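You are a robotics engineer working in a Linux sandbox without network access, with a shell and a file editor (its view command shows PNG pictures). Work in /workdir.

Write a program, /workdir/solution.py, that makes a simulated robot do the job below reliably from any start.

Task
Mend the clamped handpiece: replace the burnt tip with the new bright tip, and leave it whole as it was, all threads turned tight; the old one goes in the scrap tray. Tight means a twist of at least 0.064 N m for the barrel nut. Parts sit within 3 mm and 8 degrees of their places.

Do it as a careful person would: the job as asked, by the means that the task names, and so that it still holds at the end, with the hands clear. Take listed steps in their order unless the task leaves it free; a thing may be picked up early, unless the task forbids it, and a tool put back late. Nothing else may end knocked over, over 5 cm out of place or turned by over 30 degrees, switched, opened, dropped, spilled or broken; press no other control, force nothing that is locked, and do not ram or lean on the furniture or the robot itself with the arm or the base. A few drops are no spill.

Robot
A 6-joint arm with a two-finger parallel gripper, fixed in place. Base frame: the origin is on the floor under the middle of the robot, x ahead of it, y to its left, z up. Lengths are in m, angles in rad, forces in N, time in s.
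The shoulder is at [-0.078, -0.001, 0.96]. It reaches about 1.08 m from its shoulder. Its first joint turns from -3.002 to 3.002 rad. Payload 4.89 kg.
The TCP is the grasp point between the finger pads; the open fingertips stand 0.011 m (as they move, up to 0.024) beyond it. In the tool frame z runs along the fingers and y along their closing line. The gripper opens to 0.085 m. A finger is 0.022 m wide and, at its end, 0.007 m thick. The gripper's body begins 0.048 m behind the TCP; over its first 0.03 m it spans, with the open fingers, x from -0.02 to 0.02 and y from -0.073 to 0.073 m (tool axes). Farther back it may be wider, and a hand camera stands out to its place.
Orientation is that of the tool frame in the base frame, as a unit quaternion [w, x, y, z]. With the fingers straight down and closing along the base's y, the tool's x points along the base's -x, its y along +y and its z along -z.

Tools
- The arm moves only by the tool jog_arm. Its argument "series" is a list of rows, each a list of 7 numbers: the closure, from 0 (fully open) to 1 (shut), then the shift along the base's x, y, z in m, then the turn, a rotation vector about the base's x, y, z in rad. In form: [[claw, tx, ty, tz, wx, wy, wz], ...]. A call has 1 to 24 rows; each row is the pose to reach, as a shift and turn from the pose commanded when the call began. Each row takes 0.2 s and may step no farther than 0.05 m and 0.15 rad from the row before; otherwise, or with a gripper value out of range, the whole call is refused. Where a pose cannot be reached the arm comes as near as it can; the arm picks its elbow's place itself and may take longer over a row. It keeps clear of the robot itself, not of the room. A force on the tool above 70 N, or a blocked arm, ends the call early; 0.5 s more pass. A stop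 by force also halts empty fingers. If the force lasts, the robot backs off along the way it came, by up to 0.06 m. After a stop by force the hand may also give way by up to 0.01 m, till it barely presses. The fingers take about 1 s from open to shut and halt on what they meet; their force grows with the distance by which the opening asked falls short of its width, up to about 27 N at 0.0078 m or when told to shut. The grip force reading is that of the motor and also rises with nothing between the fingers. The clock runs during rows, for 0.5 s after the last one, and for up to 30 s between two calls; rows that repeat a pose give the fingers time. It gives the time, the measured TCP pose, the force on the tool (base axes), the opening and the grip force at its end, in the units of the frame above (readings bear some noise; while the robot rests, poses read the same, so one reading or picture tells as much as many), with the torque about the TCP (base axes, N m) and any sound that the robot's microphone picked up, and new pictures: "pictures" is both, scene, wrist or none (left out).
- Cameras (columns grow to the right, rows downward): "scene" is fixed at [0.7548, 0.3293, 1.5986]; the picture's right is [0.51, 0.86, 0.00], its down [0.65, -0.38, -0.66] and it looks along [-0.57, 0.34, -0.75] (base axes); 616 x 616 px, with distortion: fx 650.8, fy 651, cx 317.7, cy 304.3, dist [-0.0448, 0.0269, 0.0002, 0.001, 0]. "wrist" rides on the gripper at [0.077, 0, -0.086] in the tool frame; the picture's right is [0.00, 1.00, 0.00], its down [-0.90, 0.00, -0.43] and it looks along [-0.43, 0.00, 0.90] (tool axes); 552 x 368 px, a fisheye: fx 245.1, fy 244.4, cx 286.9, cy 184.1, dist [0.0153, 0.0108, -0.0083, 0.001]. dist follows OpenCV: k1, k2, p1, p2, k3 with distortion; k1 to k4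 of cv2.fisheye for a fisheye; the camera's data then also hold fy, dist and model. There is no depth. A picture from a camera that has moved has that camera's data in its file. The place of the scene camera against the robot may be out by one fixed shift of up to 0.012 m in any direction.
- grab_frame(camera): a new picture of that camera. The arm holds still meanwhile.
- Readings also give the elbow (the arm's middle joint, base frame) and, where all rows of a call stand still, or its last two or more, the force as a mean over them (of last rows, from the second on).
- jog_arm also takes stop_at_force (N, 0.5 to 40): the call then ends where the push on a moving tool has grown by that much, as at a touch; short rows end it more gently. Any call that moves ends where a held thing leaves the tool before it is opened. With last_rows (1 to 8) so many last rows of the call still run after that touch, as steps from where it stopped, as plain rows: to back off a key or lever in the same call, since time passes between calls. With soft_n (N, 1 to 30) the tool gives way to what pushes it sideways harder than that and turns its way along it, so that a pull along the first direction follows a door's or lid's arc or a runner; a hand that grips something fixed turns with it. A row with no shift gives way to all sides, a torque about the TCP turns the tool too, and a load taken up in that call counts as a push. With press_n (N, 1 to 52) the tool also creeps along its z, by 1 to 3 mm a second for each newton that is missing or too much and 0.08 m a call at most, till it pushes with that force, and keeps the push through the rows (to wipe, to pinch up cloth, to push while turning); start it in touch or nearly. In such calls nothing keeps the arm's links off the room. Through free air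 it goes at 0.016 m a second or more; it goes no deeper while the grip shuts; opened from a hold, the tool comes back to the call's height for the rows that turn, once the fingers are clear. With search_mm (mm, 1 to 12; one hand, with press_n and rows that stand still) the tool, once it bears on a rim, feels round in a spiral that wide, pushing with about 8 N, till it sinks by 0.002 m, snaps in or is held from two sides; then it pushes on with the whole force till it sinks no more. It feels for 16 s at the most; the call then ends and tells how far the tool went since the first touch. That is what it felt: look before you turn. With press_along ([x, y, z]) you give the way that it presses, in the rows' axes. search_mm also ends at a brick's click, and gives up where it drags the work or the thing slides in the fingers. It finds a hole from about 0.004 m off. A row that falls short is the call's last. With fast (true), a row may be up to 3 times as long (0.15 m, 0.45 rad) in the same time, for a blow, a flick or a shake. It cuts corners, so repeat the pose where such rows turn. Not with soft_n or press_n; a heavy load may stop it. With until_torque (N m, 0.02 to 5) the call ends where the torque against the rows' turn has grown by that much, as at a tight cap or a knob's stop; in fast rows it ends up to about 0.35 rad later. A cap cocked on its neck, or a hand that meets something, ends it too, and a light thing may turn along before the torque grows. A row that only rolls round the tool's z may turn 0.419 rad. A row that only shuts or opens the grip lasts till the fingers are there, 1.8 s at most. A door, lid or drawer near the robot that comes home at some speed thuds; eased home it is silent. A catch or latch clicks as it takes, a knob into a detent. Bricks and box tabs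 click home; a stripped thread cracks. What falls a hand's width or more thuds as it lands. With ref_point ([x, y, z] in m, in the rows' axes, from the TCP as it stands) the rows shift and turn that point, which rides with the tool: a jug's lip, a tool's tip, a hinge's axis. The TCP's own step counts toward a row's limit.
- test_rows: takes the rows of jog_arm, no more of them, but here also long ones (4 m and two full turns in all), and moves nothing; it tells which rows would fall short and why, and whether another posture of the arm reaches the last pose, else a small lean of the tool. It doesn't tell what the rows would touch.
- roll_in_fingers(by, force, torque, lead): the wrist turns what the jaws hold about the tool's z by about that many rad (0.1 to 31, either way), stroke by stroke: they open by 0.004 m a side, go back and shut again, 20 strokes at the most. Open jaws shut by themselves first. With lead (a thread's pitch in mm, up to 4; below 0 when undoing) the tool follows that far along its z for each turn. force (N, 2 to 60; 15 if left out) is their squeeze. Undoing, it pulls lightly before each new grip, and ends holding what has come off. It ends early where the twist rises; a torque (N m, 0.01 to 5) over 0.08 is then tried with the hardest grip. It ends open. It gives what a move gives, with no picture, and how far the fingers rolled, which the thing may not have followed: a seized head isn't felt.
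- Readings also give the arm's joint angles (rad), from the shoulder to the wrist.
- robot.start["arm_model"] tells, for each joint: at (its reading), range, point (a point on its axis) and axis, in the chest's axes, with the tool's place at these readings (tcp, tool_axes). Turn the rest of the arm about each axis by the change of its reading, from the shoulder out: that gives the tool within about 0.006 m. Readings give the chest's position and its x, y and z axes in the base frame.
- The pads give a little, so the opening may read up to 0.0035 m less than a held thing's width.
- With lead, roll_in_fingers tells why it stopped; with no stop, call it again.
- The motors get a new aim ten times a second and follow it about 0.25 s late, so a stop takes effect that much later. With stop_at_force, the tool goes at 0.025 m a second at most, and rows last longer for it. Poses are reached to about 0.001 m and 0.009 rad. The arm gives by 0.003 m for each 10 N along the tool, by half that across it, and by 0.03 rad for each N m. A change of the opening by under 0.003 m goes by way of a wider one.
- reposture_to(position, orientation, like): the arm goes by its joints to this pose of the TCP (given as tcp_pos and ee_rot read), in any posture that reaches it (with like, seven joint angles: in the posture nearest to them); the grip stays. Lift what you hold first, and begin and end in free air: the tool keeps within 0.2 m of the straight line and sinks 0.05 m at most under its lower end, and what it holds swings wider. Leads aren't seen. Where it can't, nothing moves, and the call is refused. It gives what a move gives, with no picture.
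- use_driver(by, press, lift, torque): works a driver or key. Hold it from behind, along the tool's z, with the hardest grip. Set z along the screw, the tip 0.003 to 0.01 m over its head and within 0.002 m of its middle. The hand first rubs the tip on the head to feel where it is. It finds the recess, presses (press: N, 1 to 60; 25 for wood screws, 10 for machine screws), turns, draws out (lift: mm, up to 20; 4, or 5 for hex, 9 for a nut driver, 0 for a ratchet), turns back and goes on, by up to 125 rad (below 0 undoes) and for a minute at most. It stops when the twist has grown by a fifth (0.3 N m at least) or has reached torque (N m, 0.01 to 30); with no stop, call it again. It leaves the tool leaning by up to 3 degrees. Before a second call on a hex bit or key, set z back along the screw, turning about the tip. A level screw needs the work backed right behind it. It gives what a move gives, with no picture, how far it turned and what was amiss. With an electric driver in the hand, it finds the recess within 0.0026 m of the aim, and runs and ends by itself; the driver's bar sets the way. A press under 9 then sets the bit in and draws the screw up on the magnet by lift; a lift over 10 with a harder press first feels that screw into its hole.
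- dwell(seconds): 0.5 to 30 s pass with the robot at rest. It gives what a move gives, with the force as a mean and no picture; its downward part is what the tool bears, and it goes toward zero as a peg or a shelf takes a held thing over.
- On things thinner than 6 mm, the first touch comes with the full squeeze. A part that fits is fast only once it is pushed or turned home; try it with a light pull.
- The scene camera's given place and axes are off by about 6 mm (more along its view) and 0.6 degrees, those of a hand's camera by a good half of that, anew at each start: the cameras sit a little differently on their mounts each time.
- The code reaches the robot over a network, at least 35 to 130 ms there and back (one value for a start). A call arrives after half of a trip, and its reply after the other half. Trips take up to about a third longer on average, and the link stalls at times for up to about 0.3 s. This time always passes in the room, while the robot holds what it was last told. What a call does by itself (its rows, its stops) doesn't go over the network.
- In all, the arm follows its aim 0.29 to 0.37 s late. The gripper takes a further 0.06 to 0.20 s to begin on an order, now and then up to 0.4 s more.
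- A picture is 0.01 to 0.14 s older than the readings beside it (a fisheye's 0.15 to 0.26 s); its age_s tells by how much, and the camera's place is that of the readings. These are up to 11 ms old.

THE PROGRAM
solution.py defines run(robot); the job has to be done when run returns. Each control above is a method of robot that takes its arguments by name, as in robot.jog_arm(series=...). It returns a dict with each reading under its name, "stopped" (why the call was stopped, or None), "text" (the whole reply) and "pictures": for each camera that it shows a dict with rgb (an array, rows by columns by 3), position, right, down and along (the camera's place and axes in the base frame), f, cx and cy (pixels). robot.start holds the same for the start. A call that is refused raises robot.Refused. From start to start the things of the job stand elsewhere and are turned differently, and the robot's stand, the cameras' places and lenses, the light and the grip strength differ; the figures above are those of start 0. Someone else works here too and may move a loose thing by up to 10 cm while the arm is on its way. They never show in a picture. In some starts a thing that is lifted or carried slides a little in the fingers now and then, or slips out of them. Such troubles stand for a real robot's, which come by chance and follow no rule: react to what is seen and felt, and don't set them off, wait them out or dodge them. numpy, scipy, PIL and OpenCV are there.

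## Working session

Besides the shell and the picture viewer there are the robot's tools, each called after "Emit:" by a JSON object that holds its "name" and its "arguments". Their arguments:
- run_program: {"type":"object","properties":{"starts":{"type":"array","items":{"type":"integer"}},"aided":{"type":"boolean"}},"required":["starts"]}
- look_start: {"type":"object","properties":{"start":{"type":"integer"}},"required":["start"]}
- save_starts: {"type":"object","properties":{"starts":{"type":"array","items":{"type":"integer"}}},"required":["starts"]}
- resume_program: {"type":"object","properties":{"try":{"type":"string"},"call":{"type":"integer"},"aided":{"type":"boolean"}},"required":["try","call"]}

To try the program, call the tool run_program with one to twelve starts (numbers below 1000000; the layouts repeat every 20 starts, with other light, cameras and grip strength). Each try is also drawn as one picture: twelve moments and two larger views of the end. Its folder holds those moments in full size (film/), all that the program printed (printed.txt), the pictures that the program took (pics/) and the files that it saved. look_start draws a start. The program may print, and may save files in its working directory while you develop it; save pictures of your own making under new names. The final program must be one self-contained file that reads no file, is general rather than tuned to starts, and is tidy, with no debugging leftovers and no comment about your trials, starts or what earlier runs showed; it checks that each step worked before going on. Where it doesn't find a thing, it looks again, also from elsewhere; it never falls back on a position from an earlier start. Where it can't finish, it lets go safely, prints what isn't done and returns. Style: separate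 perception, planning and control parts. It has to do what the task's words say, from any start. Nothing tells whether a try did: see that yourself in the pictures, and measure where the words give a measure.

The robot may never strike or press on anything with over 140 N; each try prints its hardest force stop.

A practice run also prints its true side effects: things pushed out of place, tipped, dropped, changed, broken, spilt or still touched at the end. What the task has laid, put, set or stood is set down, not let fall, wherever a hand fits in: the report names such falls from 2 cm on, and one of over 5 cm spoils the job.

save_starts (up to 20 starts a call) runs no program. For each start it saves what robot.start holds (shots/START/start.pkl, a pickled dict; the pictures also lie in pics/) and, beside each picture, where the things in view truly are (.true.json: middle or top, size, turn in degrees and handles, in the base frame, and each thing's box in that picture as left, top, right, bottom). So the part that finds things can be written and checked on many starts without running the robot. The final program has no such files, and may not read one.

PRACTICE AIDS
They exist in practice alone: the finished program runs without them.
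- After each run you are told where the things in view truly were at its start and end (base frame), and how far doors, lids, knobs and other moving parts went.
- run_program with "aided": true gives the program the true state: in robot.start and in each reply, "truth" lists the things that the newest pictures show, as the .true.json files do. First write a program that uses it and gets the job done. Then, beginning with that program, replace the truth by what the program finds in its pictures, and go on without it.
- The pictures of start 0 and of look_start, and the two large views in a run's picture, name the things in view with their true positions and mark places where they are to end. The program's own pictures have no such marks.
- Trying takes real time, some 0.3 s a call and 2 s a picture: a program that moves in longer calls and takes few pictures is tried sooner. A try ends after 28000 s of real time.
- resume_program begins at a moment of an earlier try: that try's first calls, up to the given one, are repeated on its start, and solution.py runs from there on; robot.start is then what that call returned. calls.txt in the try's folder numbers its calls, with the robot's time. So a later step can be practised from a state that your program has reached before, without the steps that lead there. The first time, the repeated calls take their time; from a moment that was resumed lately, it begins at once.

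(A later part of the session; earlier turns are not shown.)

View /tmp/g0.png

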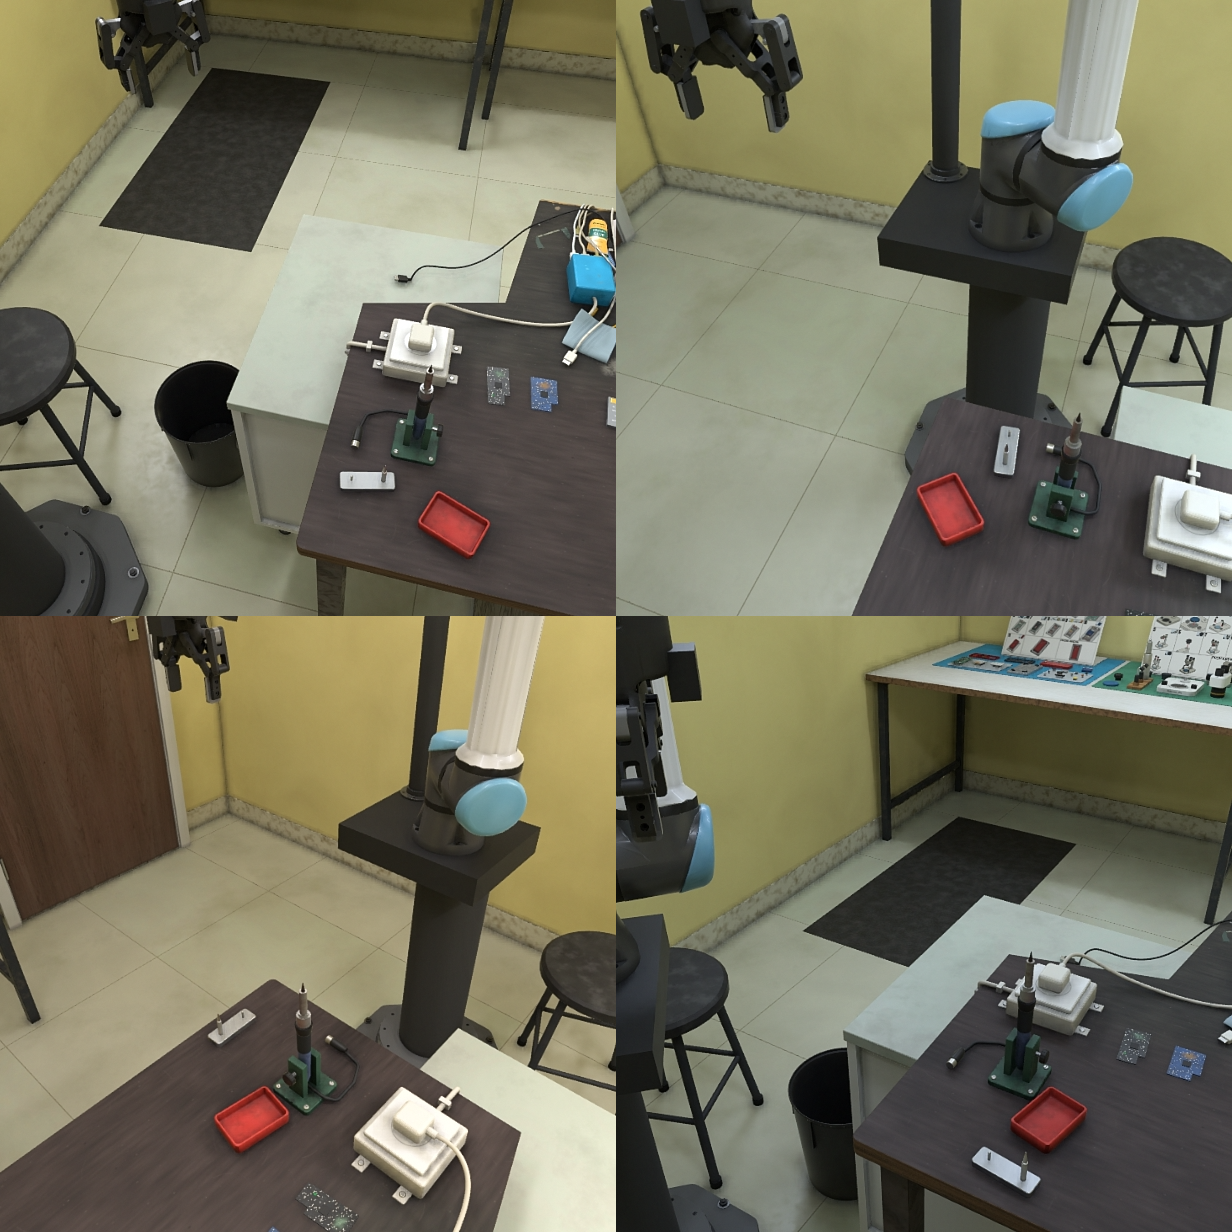

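View /tmp/g1.png

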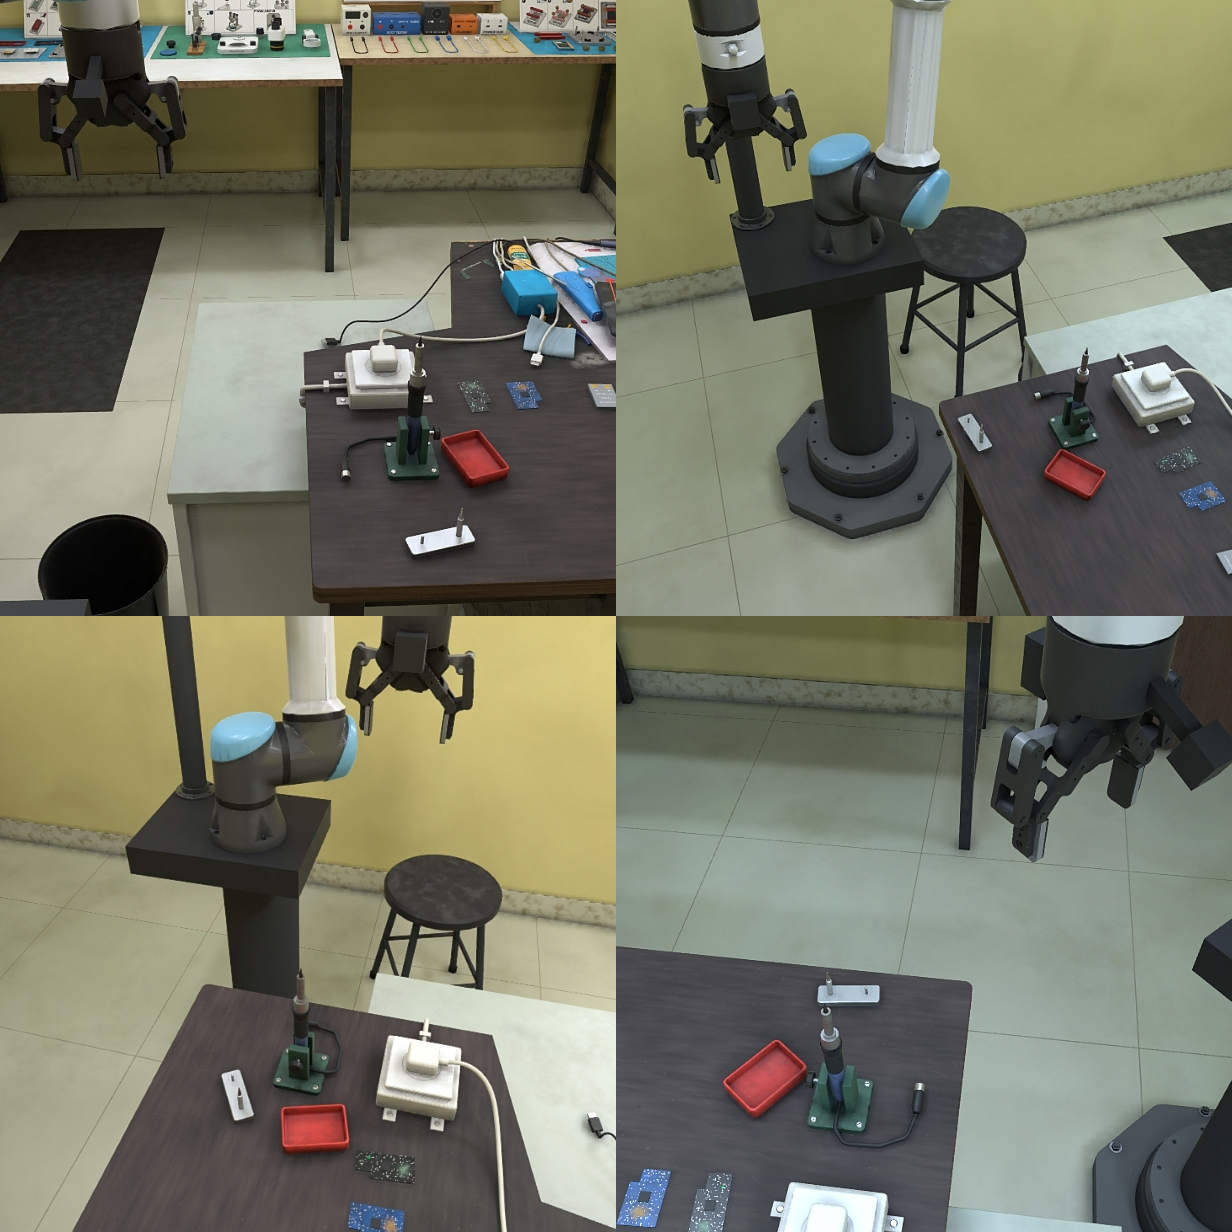

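View /tmp/g2.png

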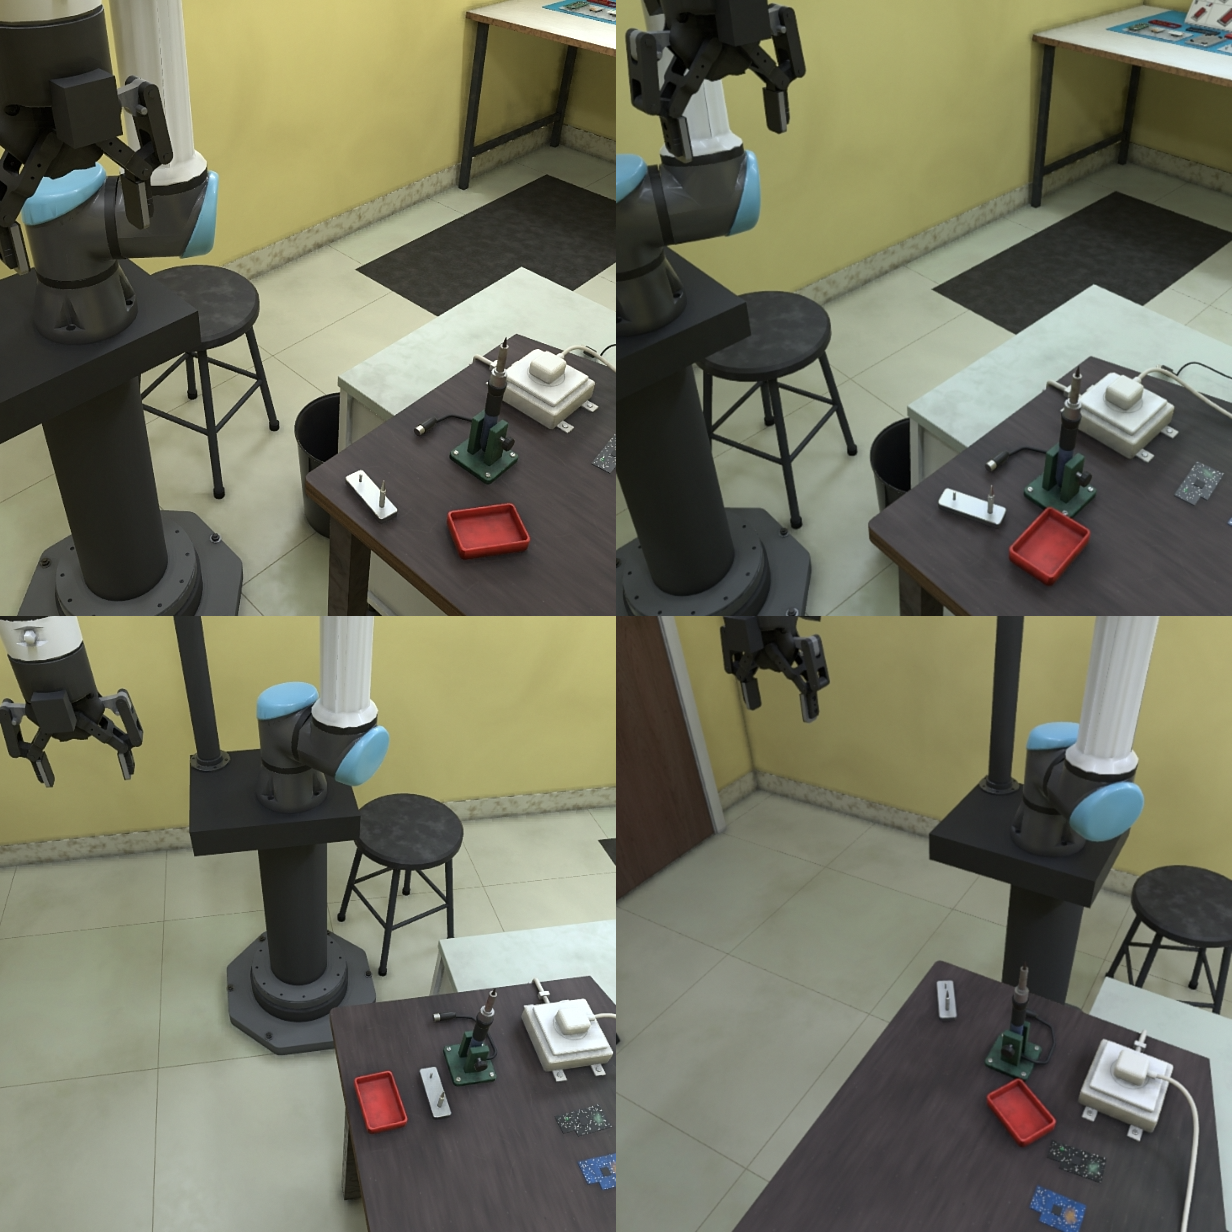

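View /tmp/g3.png

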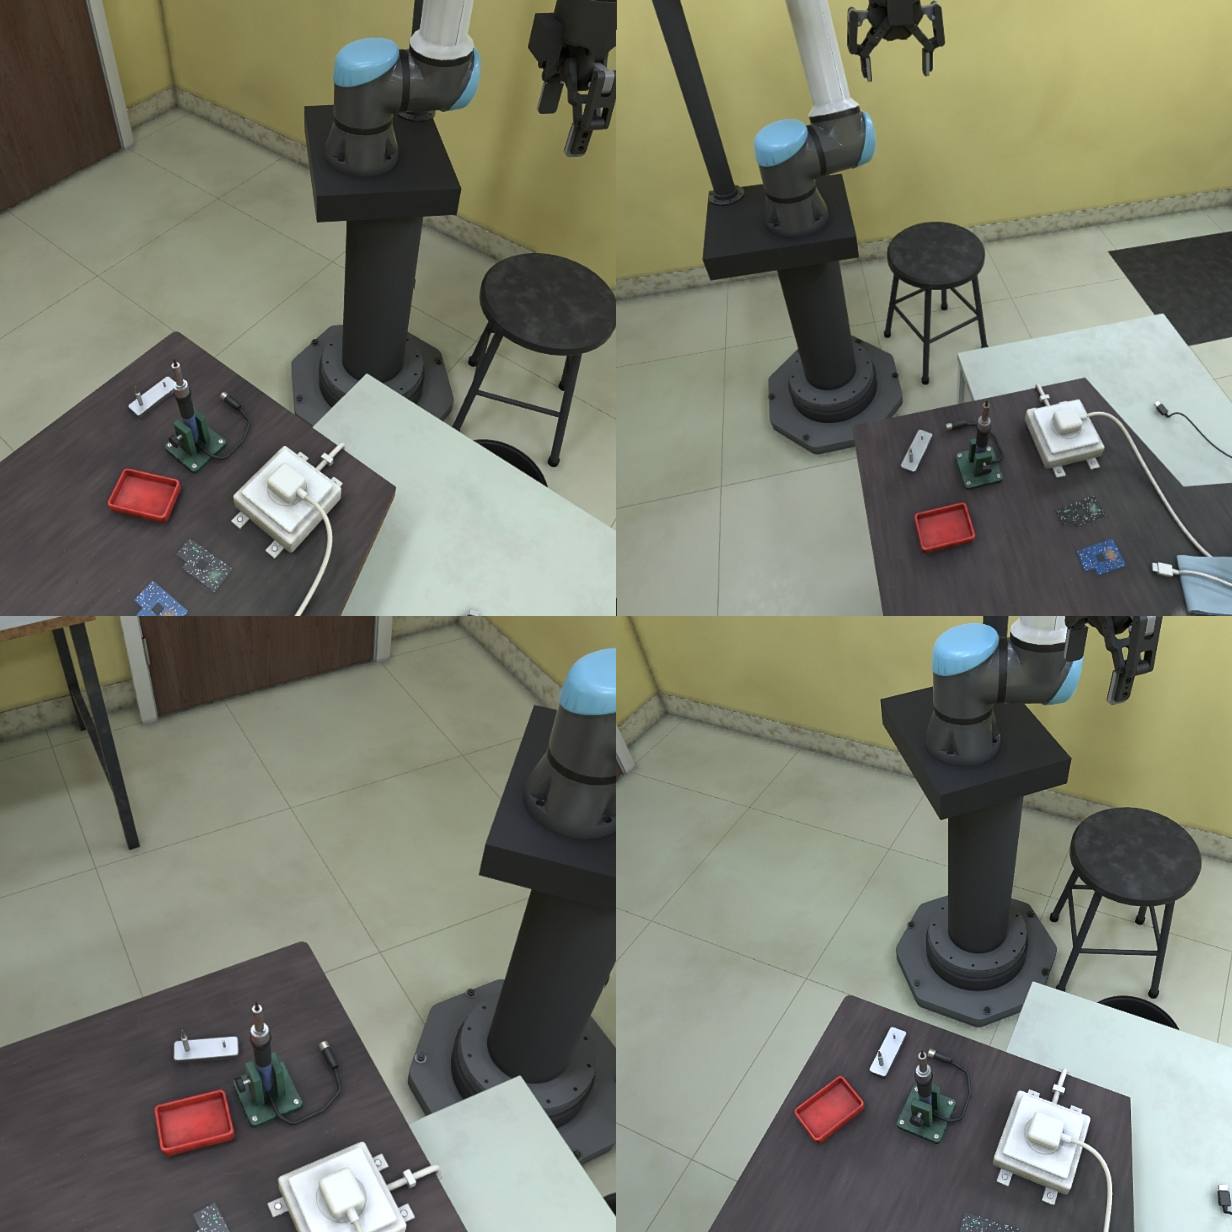

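View /tmp/g4.png

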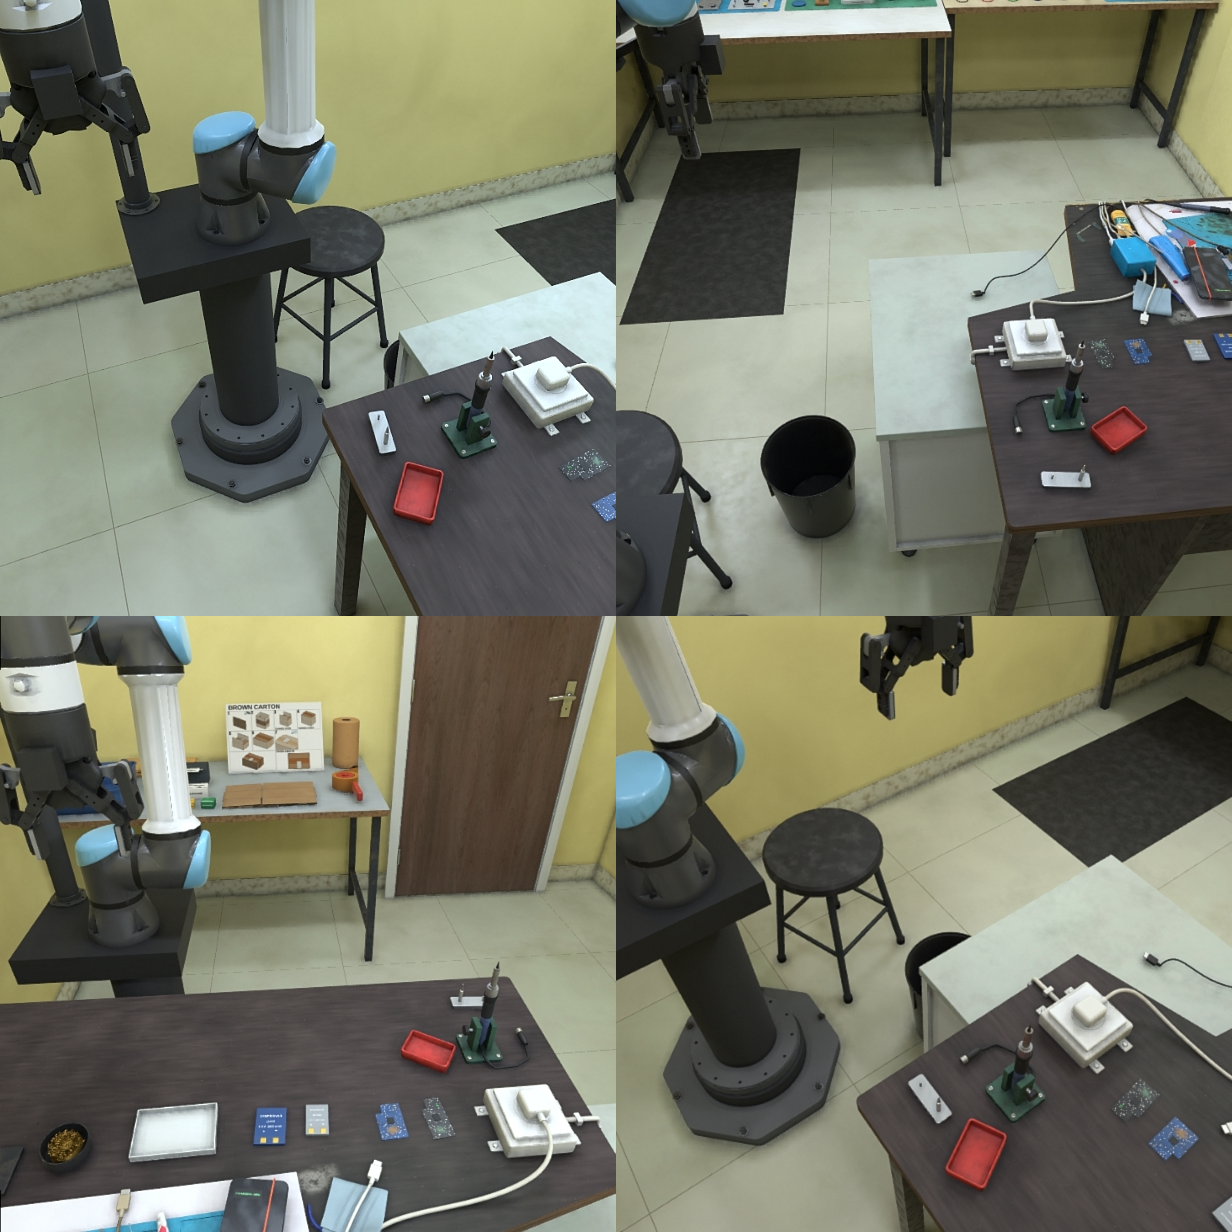

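```bash
mkdir -p /workdir/dev && cd /workdir && cat > dev/base.py <<'EOF'
import numpy as np, pickle
from scipy.spatial.transform import Rotation as Rot

def quat_to_rot(q):
    return Rot.from_quat([q[1], q[2], q[3], q[0]])
DOWN = Rot.from_quat([0, 1, 0, 0])
def down(yaw, tilt=0.0):
    return Rot.from_rotvec([0, 0, yaw]) * Rot.from_rotvec([0, -tilt, 0]) * DOWN

class Arm:
    def __init__(self, robot):
        self.robot = robot
        self.last = robot.start
        self.pos = np.array(robot.start['tcp_pos'], float)
        self.rot = quat_to_rot(robot.start['ee_rot'])
        self.claw = 0.0
        self.log = []
    def note(self, r, tag=''):
        self.last = r
        self.log.append((tag, r))
        print(tag, '| t', r.get('clock'), 'p', r.get('tcp_pos'), 'q', r.get('ee_rot'), 'F', r.get('wrist_force'), 'T', r.get('torque'), 'w', r.get('gripper_width'), 'ff', r.get('finger_force'), 'stop', r.get('stopped'))
        return r
    def sync(self):
        self.pos = np.array(self.last['tcp_pos'], float)
        self.rot = quat_to_rot(self.last['ee_rot'])
    def move(self, pos=None, rot=None, claw=None, step=0.04, hold=0, tag='move', **kw):
        pos = self.pos if pos is None else np.array(pos, float)
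        rot = self.rot if rot is None else rot
        if claw is not None: self.claw = claw
        while True:
            d = pos - self.pos
            w = (rot * self.rot.inv()).as_rotvec()
            n = max(1, int(np.ceil(max(np.linalg.norm(d) / step, np.linalg.norm(w) / 0.14))))
            m = min(n, 24 - hold)
            rows = [[self.claw, *(d * k / n), *(w * k / n)] for k in range(1, m + 1)]
            if m == n: rows += [rows[-1]] * hold
            k2 = dict(kw)
            if m < n: k2.pop('pictures', None)
            r = self.note(self.robot.jog_arm(series=[[float(x) for x in row] for row in rows], **k2), tag)
            self.pos = self.pos + d * m / n
            self.rot = Rot.from_rotvec(w * m / n) * self.rot
            if r['stopped']:
                print(r['text'])
                self.sync(); return r
            if m == n: return r
    def shot(self, cam='wrist', tag='shot'):
        r = self.robot.grab_frame(camera=cam)
        self.log.append((tag, r))
        return r
    def save(self):
        pickle.dump(self.log, open('log.pkl', 'wb'))
def thing(r, name):
    for t in r['truth']:
        if t['name'] == name: return t
EOF
cat dev/base.py > solution.py; cat >> solution.py <<'EOF'

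def run(robot):
    a = Arm(robot)
    print(robot.start['truth'])
    nut = np.array(thing(robot.start, 'barrel nut')['centre'])
    tip = np.array(thing(robot.start, 'bright tip')['centre'])
    r = a.move([nut[0], nut[1], 1.1], down(0), hold=2, pictures='wrist')
    print(r['text']); print(r.keys())
    r = a.shot(); print(r['text'], r.keys())
    a.move([nut[0], nut[1], 1.0], down(0), hold=2); a.shot()
    a.move([nut[0], nut[1], 0.96], down(0), hold=2); a.shot()
    a.move([nut[0], nut[1], 0.93], down(0), hold=2); a.shot()
    a.move([nut[0], nut[1], 0.915], down(0), hold=2); a.shot(); a.shot('scene')
    a.move([nut[0], nut[1], 1.0], down(0), hold=2)
    # side views: camera close to the nut
    for tilt, dist, zt in ((0.6, 0.06, 0.93),):
        pass
    a.move([nut[0]+0.045, nut[1], 1.0], down(0))
    a.move([nut[0]+0.045, nut[1], 0.93], down(0), hold=2); a.shot()
    a.move([nut[0]+0.045, nut[1], 1.0], down(0))
    a.move([tip[0], tip[1], 1.0], down(-1.57))
    a.move([tip[0], tip[1], 1.0], down(0), hold=2); a.shot()
    a.move([tip[0], tip[1], 0.85], down(0), hold=2); a.shot()
    a.move([tip[0], tip[1], 1.0], down(0))
    a.save()
EOF
sed -i 's/down(-1.57)/down(0)/; s/\[tip\[0\], tip\[1\], 0.85\], down(0)/[tip[0], tip[1], 0.81], down(0)/' solution.py; python3 - <<'EOF'
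s=open('/workdir/solution.py').read()
print(s[s.index('def run'):])
EOF
```

```text
def run(robot):
    a = Arm(robot)
    print(robot.start['truth'])
    nut = np.array(thing(robot.start, 'barrel nut')['centre'])
    tip = np.array(thing(robot.start, 'bright tip')['centre'])
    r = a.move([nut[0], nut[1], 1.1], down(0), hold=2, pictures='wrist')
    print(r['text']); print(r.keys())
    r = a.shot(); print(r['text'], r.keys())
    a.move([nut[0], nut[1], 1.0], down(0), hold=2); a.shot()
    a.move([nut[0], nut[1], 0.96], down(0), hold=2); a.shot()
    a.move([nut[0], nut[1], 0.93], down(0), hold=2); a.shot()
    a.move([nut[0], nut[1], 0.915], down(0), hold=2); a.shot(); a.shot('scene')
    a.move([nut[0], nut[1], 1.0], down(0), hold=2)
    # side views: camera close to the nut
    for tilt, dist, zt in ((0.6, 0.06, 0.93),):
        pass
    a.move([nut[0]+0.045, nut[1], 1.0], down(0))
    a.move([nut[0]+0.045, nut[1], 0.93], down(0), hold=2); a.shot()
    a.move([nut[0]+0.045, nut[1], 1.0], down(0))
    a.move([tip[0], tip[1], 1.0], down(0))
    a.move([tip[0], tip[1], 1.0], down(0), hold=2); a.shot()
    a.move([tip[0], tip[1], 0.81], down(0), hold=2); a.shot()
    a.move([tip[0], tip[1], 1.0], down(0))
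    a.save()
```

Emit:
{"name": "run_program", "arguments": {"starts": [2], "aided": true}}

```text
start 2: the program ran to its end; ended at 23 s after 22 calls; force stops 0; side effects: none; picture: runs/002_start2/film.png
truly, at the start (base frame, m): bright tip middle [0.734, 0.037, 0.79], turned 0.0 degrees; barrel nut middle [0.72, 0.19, 0.913], turned 0.0 degrees; burnt tip middle [0.72, 0.19, 0.931], turned 0.0 degrees; scrap top [0.804, 0.176, 0.764], turned -100.0 degrees
truly, at the end (base frame, m): bright tip middle [0.734, 0.037, 0.79], turned 0.0 degrees; barrel nut middle [0.72, 0.19, 0.913], turned 0.0 degrees; burnt tip middle [0.72, 0.19, 0.931], turned 0.0 degrees; scrap top [0.804, 0.176, 0.764], turned -100.0 degrees; tip rack middle [0.712, 0.037, 0.77], turned 0.0 degrees; scrap tray middle [0.804, 0.176, 0.769], turned -100.0 degrees; charger plug middle [0.7, 0.345, 0.802], turned 180.0 degrees; dead board middle [0.83, 0.32, 0.761], turned -174.0 degrees; donor board middle [0.9, 0.32, 0.761], turned -177.0 degrees
.05, 0.074], 'yaw': -100.0}]
move | t 3.5 p [0.7181, 0.1906, 1.1019] q [0.0, 0.0, 1.0, 0.0] F [0.0, -0.6, 0.5] T [-0.01, 0.01, 0.01] w 0.085 ff 0.0 stop None
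clock: 3.5
tcp_pos: [0.7181, 0.1906, 1.1019]
ee_rot: [0.0, 0.0, 1.0, 0.0]
wrist_force: [0.0, -0.6, 0.5]
mean force: [0.28, 0.53, 0.19]
torque: [-0.01, 0.01, 0.01]
gripper_width: 0.085
finger_force: 0.0
joint angles: [0.086, 0.436, 0.0, 1.136, 1.573, 1.571, 0.086]
elbow: [0.2389, 0.0199, 1.3438]
joints allow a turn about the tool's z of: [2.967, -3.142]
chest position: [-0.0001, 0.0, 0.96]
chest axes: [[1.0, 0.0, 0.0], [0.0, 1.0, 0.0], [0.0, 0.0, 1.0]]
dict_keys(['stopped', 'text', 'clock', 'tcp_pos', 'ee_rot', 'wrist_force', 'mean force', 'torque', 'gripper_width', 'finger_force', 'joint angles', 'elbow', "joints allow a turn about the tool's z of", 'chest position', 'chest axes', 'truth', 'pictures'])
taken dict_keys(['stopped', 'text', 'taken', 'truth', 'pictures'])
move | t 5.4 p [0.7199, 0.1901, 1.0014] q [0.0, 0.0, 1.0, 0.0] F [0.1, -0.8, -0.7] T [-0.01, -0.01, -0.02] w 0.085 ff 0.0 stop None
move | t 7.0 p [0.7205, 0.1882, 0.9602] q [0.0, 0.0, 1.0, 0.0] F [-0.5, 0.5, 0.3] T [-0.01, 0.01, -0.02] w 0.085 ff 0.0 stop None
move | t 8.5 p [0.7193, 0.1868, 0.9305] q [0.0, 0.0, 1.0, 0.0] F [-0.8, -0.9, -0.1] T [0.02, -0.04, 0.0] w 0.085 ff 0.1 stop None
move | t 9.9 p [0.7195, 0.1886, 0.9142] q [0.0, 0.0, 1.0, 0.0] F [0.4, 0.4, 0.2] T [0.0, 0.0, -0.01] w 0.085 ff 0.0 stop None
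move | t 11.9 p [0.7184, 0.1879, 1.0013] q [0.0, 0.0, 1.0, 0.0] F [-1.0, -0.3, -0.6] T [0.0, -0.01, 0.0] w 0.085 ff 0.0 stop None
move | t 13.0 p [0.7622, 0.1895, 1.002] q [-0.001, 0.0, 1.0, 0.0] F [0.7, 0.3, 0.2] T [-0.01, -0.01, 0.02] w 0.085 ff 0.0 stop None
move | t 14.6 p [0.7624, 0.1913, 0.9306] q [0.0, 0.0, 1.0, 0.0] F [-0.3, 0.3, -0.1] T [0.02, 0.0, -0.02] w 0.085 ff 0.0 stop None
move | t 15.8 p [0.7641, 0.1894, 0.9989] q [0.0, 0.0, 1.0, 0.0] F [-0.2, 0.5, 0.0] T [0.0, -0.01, 0.0] w 0.085 ff 0.0 stop None
move | t 17.5 p [0.7367, 0.0356, 1.0013] q [0.0, 0.0, 1.0, 0.001] F [-0.1, 0.1, -0.4] T [-0.06, 0.0, 0.03] w 0.085 ff 0.0 stop None
move | t 18.8 p [0.7366, 0.0356, 1.0012] q [0.0, 0.0, 1.0, 0.0] F [-1.0, 0.4, 0.2] T [-0.01, 0.02, 0.01] w 0.085 ff 0.2 stop None
move | t 21.1 p [0.7341, 0.0354, 0.8128] q [0.0, 0.0, 1.0, 0.0] F [-0.5, 0.6, 0.1] T [0.0, 0.03, -0.03] w 0.085 ff 0.0 stop None
move | t 22.9 p [0.7322, 0.0383, 0.9988] q [0.001, 0.0, 1.0, 0.0] F [-0.9, -0.4, -0.2] T [0.01, -0.01, 0.02] w 0.085 ff 0.1 stop None
```

```bash
cd /workdir; ls runs/ runs/002_start2 runs/002_start2/pics; cat runs/002_start2/calls.txt | cut -c1-200 | head -30
```

```text
runs/:
002_start2

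runs/002_start2:
calls.txt
film
film.png
log.pkl
pics
printed.txt
solution.py

runs/002_start2/pics:
000_scene.json
000_scene.png
000_wrist.json
000_wrist.png
001_wrist.json
001_wrist.png
002_wrist.json
002_wrist.png
005_wrist.json
005_wrist.png
007_wrist.json
007_wrist.png
009_wrist.json
009_wrist.png
011_wrist.json
011_wrist.png
012_scene.json
012_scene.png
016_wrist.json
016_wrist.png
021_wrist.json
021_wrist.png
024_wrist.json
024_wrist.png
1 3.5 s jog_arm
2 3.6 s grab_frame
3 5.4 s jog_arm
4 5.5 s grab_frame
5 7.0 s jog_arm
6 7.1 s grab_frame
7 8.5 s jog_arm
8 8.6 s grab_frame
9 9.9 s jog_arm
10 10.0 s grab_frame
11 10.2 s grab_frame
12 11.9 s jog_arm
13 13.0 s jog_arm
14 14.6 s jog_arm
15 14.7 s grab_frame
16 15.8 s jog_arm
17 17.5 s jog_arm
18 18.8 s jog_arm
19 18.9 s grab_frame
20 21.1 s jog_arm
21 21.2 s grab_frame
22 22.9 s jog_arm
```

View /workdir/runs/002_start2/film.png

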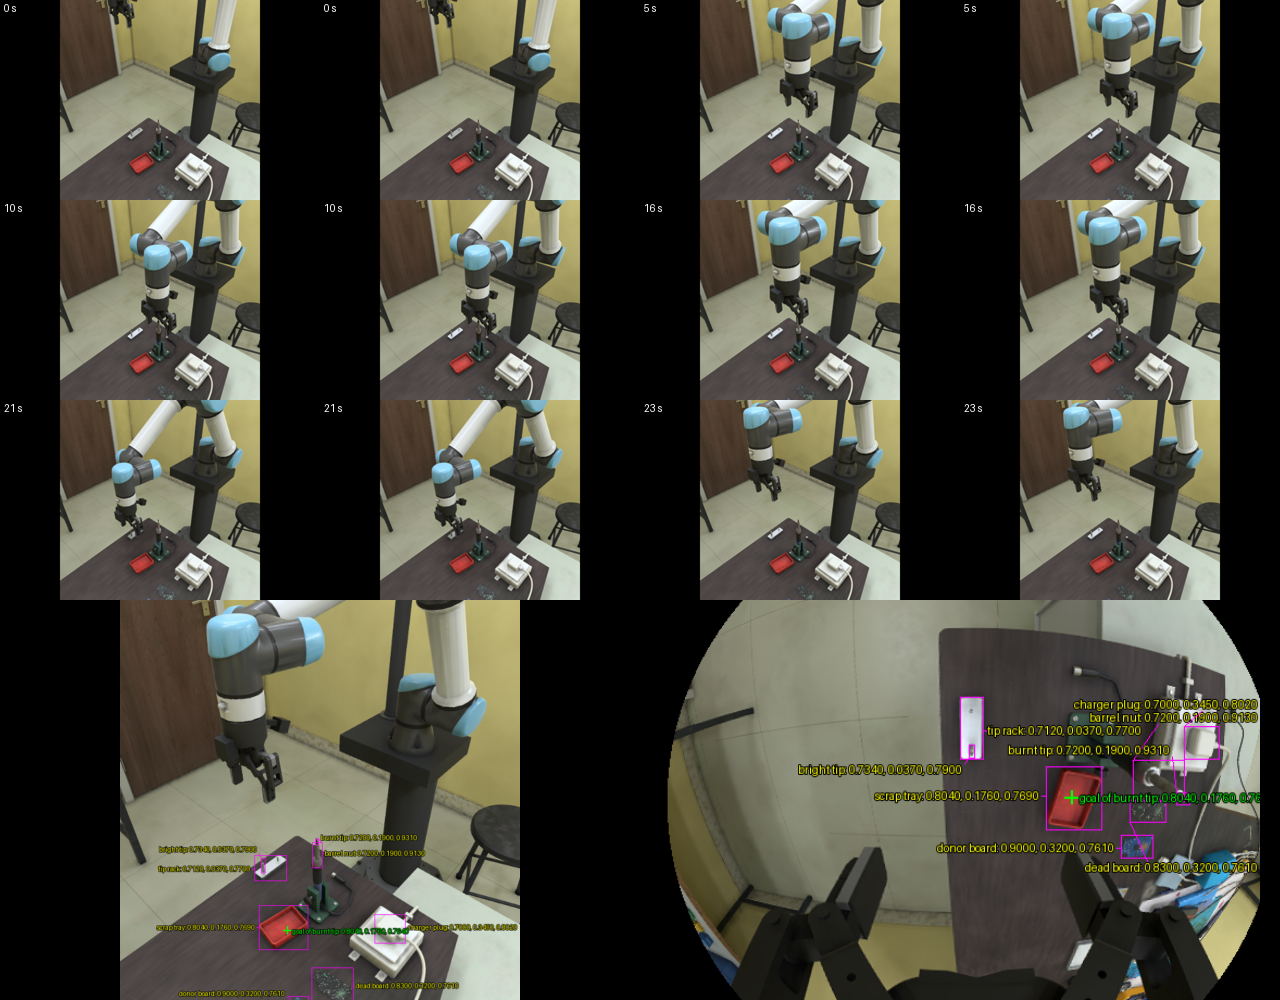

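```bash
cd /workdir; cat > dev/mont.py <<'EOF'
import sys, glob
from PIL import Image, ImageDraw
# usage: mont.py out cols scale [x0,y0,x1,y1|-] files...
out, cols, sc, box = sys.argv[1], int(sys.argv[2]), float(sys.argv[3]), sys.argv[4]
ims=[]
for f in sys.argv[5:]:
    im=Image.open(f).convert('RGB')
    if box!='-': im=im.crop(tuple(int(v) for v in box.split(',')))
    im=im.resize((int(im.width*sc),int(im.height*sc)),Image.BICUBIC)
    ImageDraw.Draw(im).text((3,3),'/'.join(f.split('/')[-3:]).replace('pics/',''),fill=(255,255,0))
    ims.append(im)
w=max(i.width for i in ims); h=max(i.height for i in ims)
W=Image.new('RGB',(w*cols,h*((len(ims)+cols-1)//cols)))
for k,i in enumerate(ims): W.paste(i,((k%cols)*w,(k//cols)*h))
W.save(out)
EOF
P=runs/002_start2/pics; python3 dev/mont.py /tmp/a.png 2 1.3 - $P/002_wrist.png $P/005_wrist.png $P/007_wrist.png $P/011_wrist.png $P/016_wrist.png $P/024_wrist.png
python3 dev/mont.py /tmp/b.png 3 3 210,20,370,260 $P/007_wrist.png $P/009_wrist.png $P/011_wrist.png $P/016_wrist.png $P/024_wrist.png $P/005_wrist.png
```

```text
(no output)
```

View /tmp/a.png

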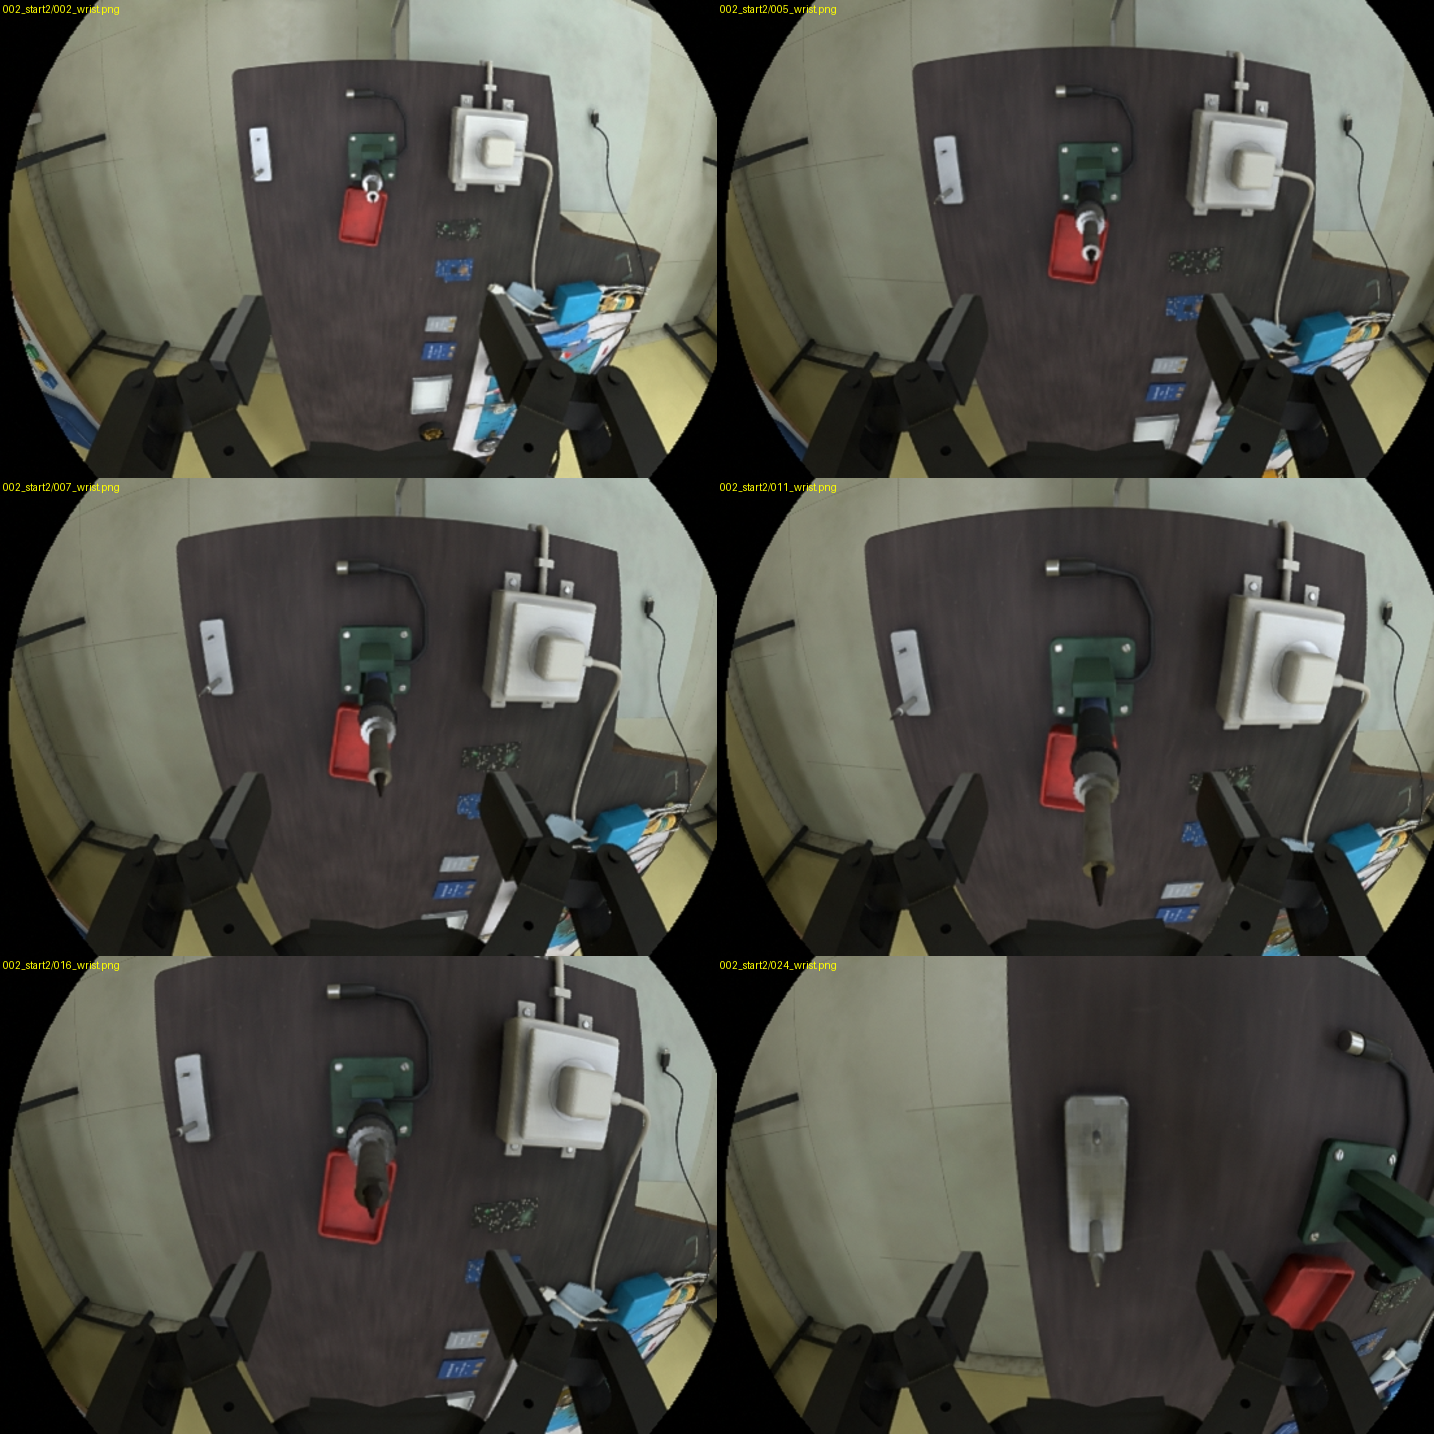

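View /tmp/b.png

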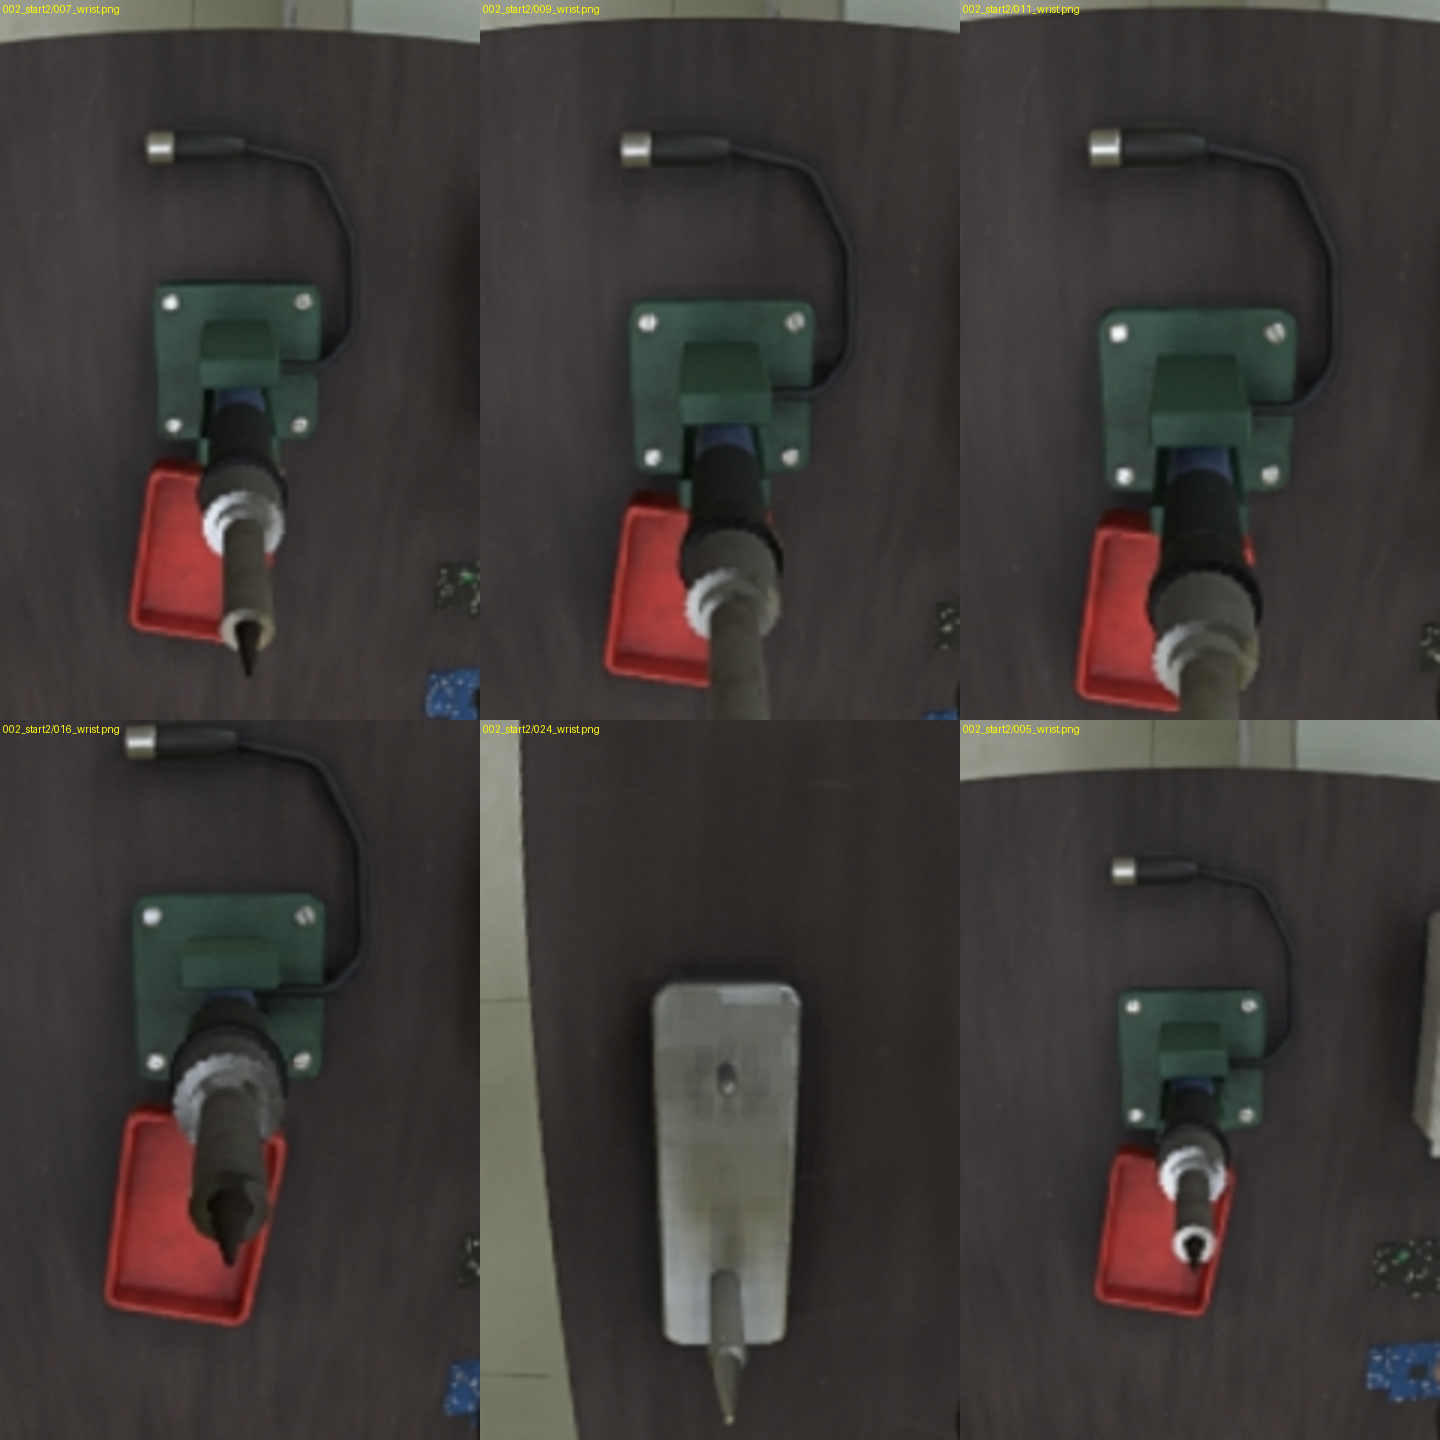

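```bash
cd /workdir; cat dev/base.py > solution.py; cat >> solution.py <<'EOF'

def run(robot):
    a = Arm(robot)
    nut = np.array(thing(robot.start, 'barrel nut')['centre'])
    p = np.array([nut[0], nut[1], 0.99])
    a.move([nut[0], nut[1], 1.1], down(0))
    for yaw in (0, 0.8, 1.6, 2.4, -0.8, -1.6, -2.4):
        a.move(p, down(yaw), hold=2); a.shot()
    a.move(p, down(0), hold=2); a.shot()
    print('repeat')
    for k in range(3): a.move(hold=2, tag='hold')
    print('small')
    for d in ([.0005,0,0],[.0005,0,0],[.0005,0,0],[0,.0005,0],[0,.0005,0],[0,-.0005,0],[-.0005,0,0],[.002,0,0],[0,.002,0],[-.002,0,0],[0,-.002,0],[0,0,-.002],[0,0,-.002],[0,0,-.005],[0,0,-.005],[0,0,-.01],[0,0,-.01]):
        a.move(a.pos+d, hold=2, tag=str(d))
        print('   err', np.round((np.array(a.last['tcp_pos'])-a.pos)*1000,1))
    a.shot()
    for k in range(4):
        for s in (1,-1):
            a.move(a.pos+[0,0,0.03*s], hold=2, step=0.04 if k<2 else 0.003)
            print('   err', np.round((np.array(a.last['tcp_pos'])-a.pos)*1000,1)); a.shot()
    a.save()
EOF
```

```text
(no output)
```

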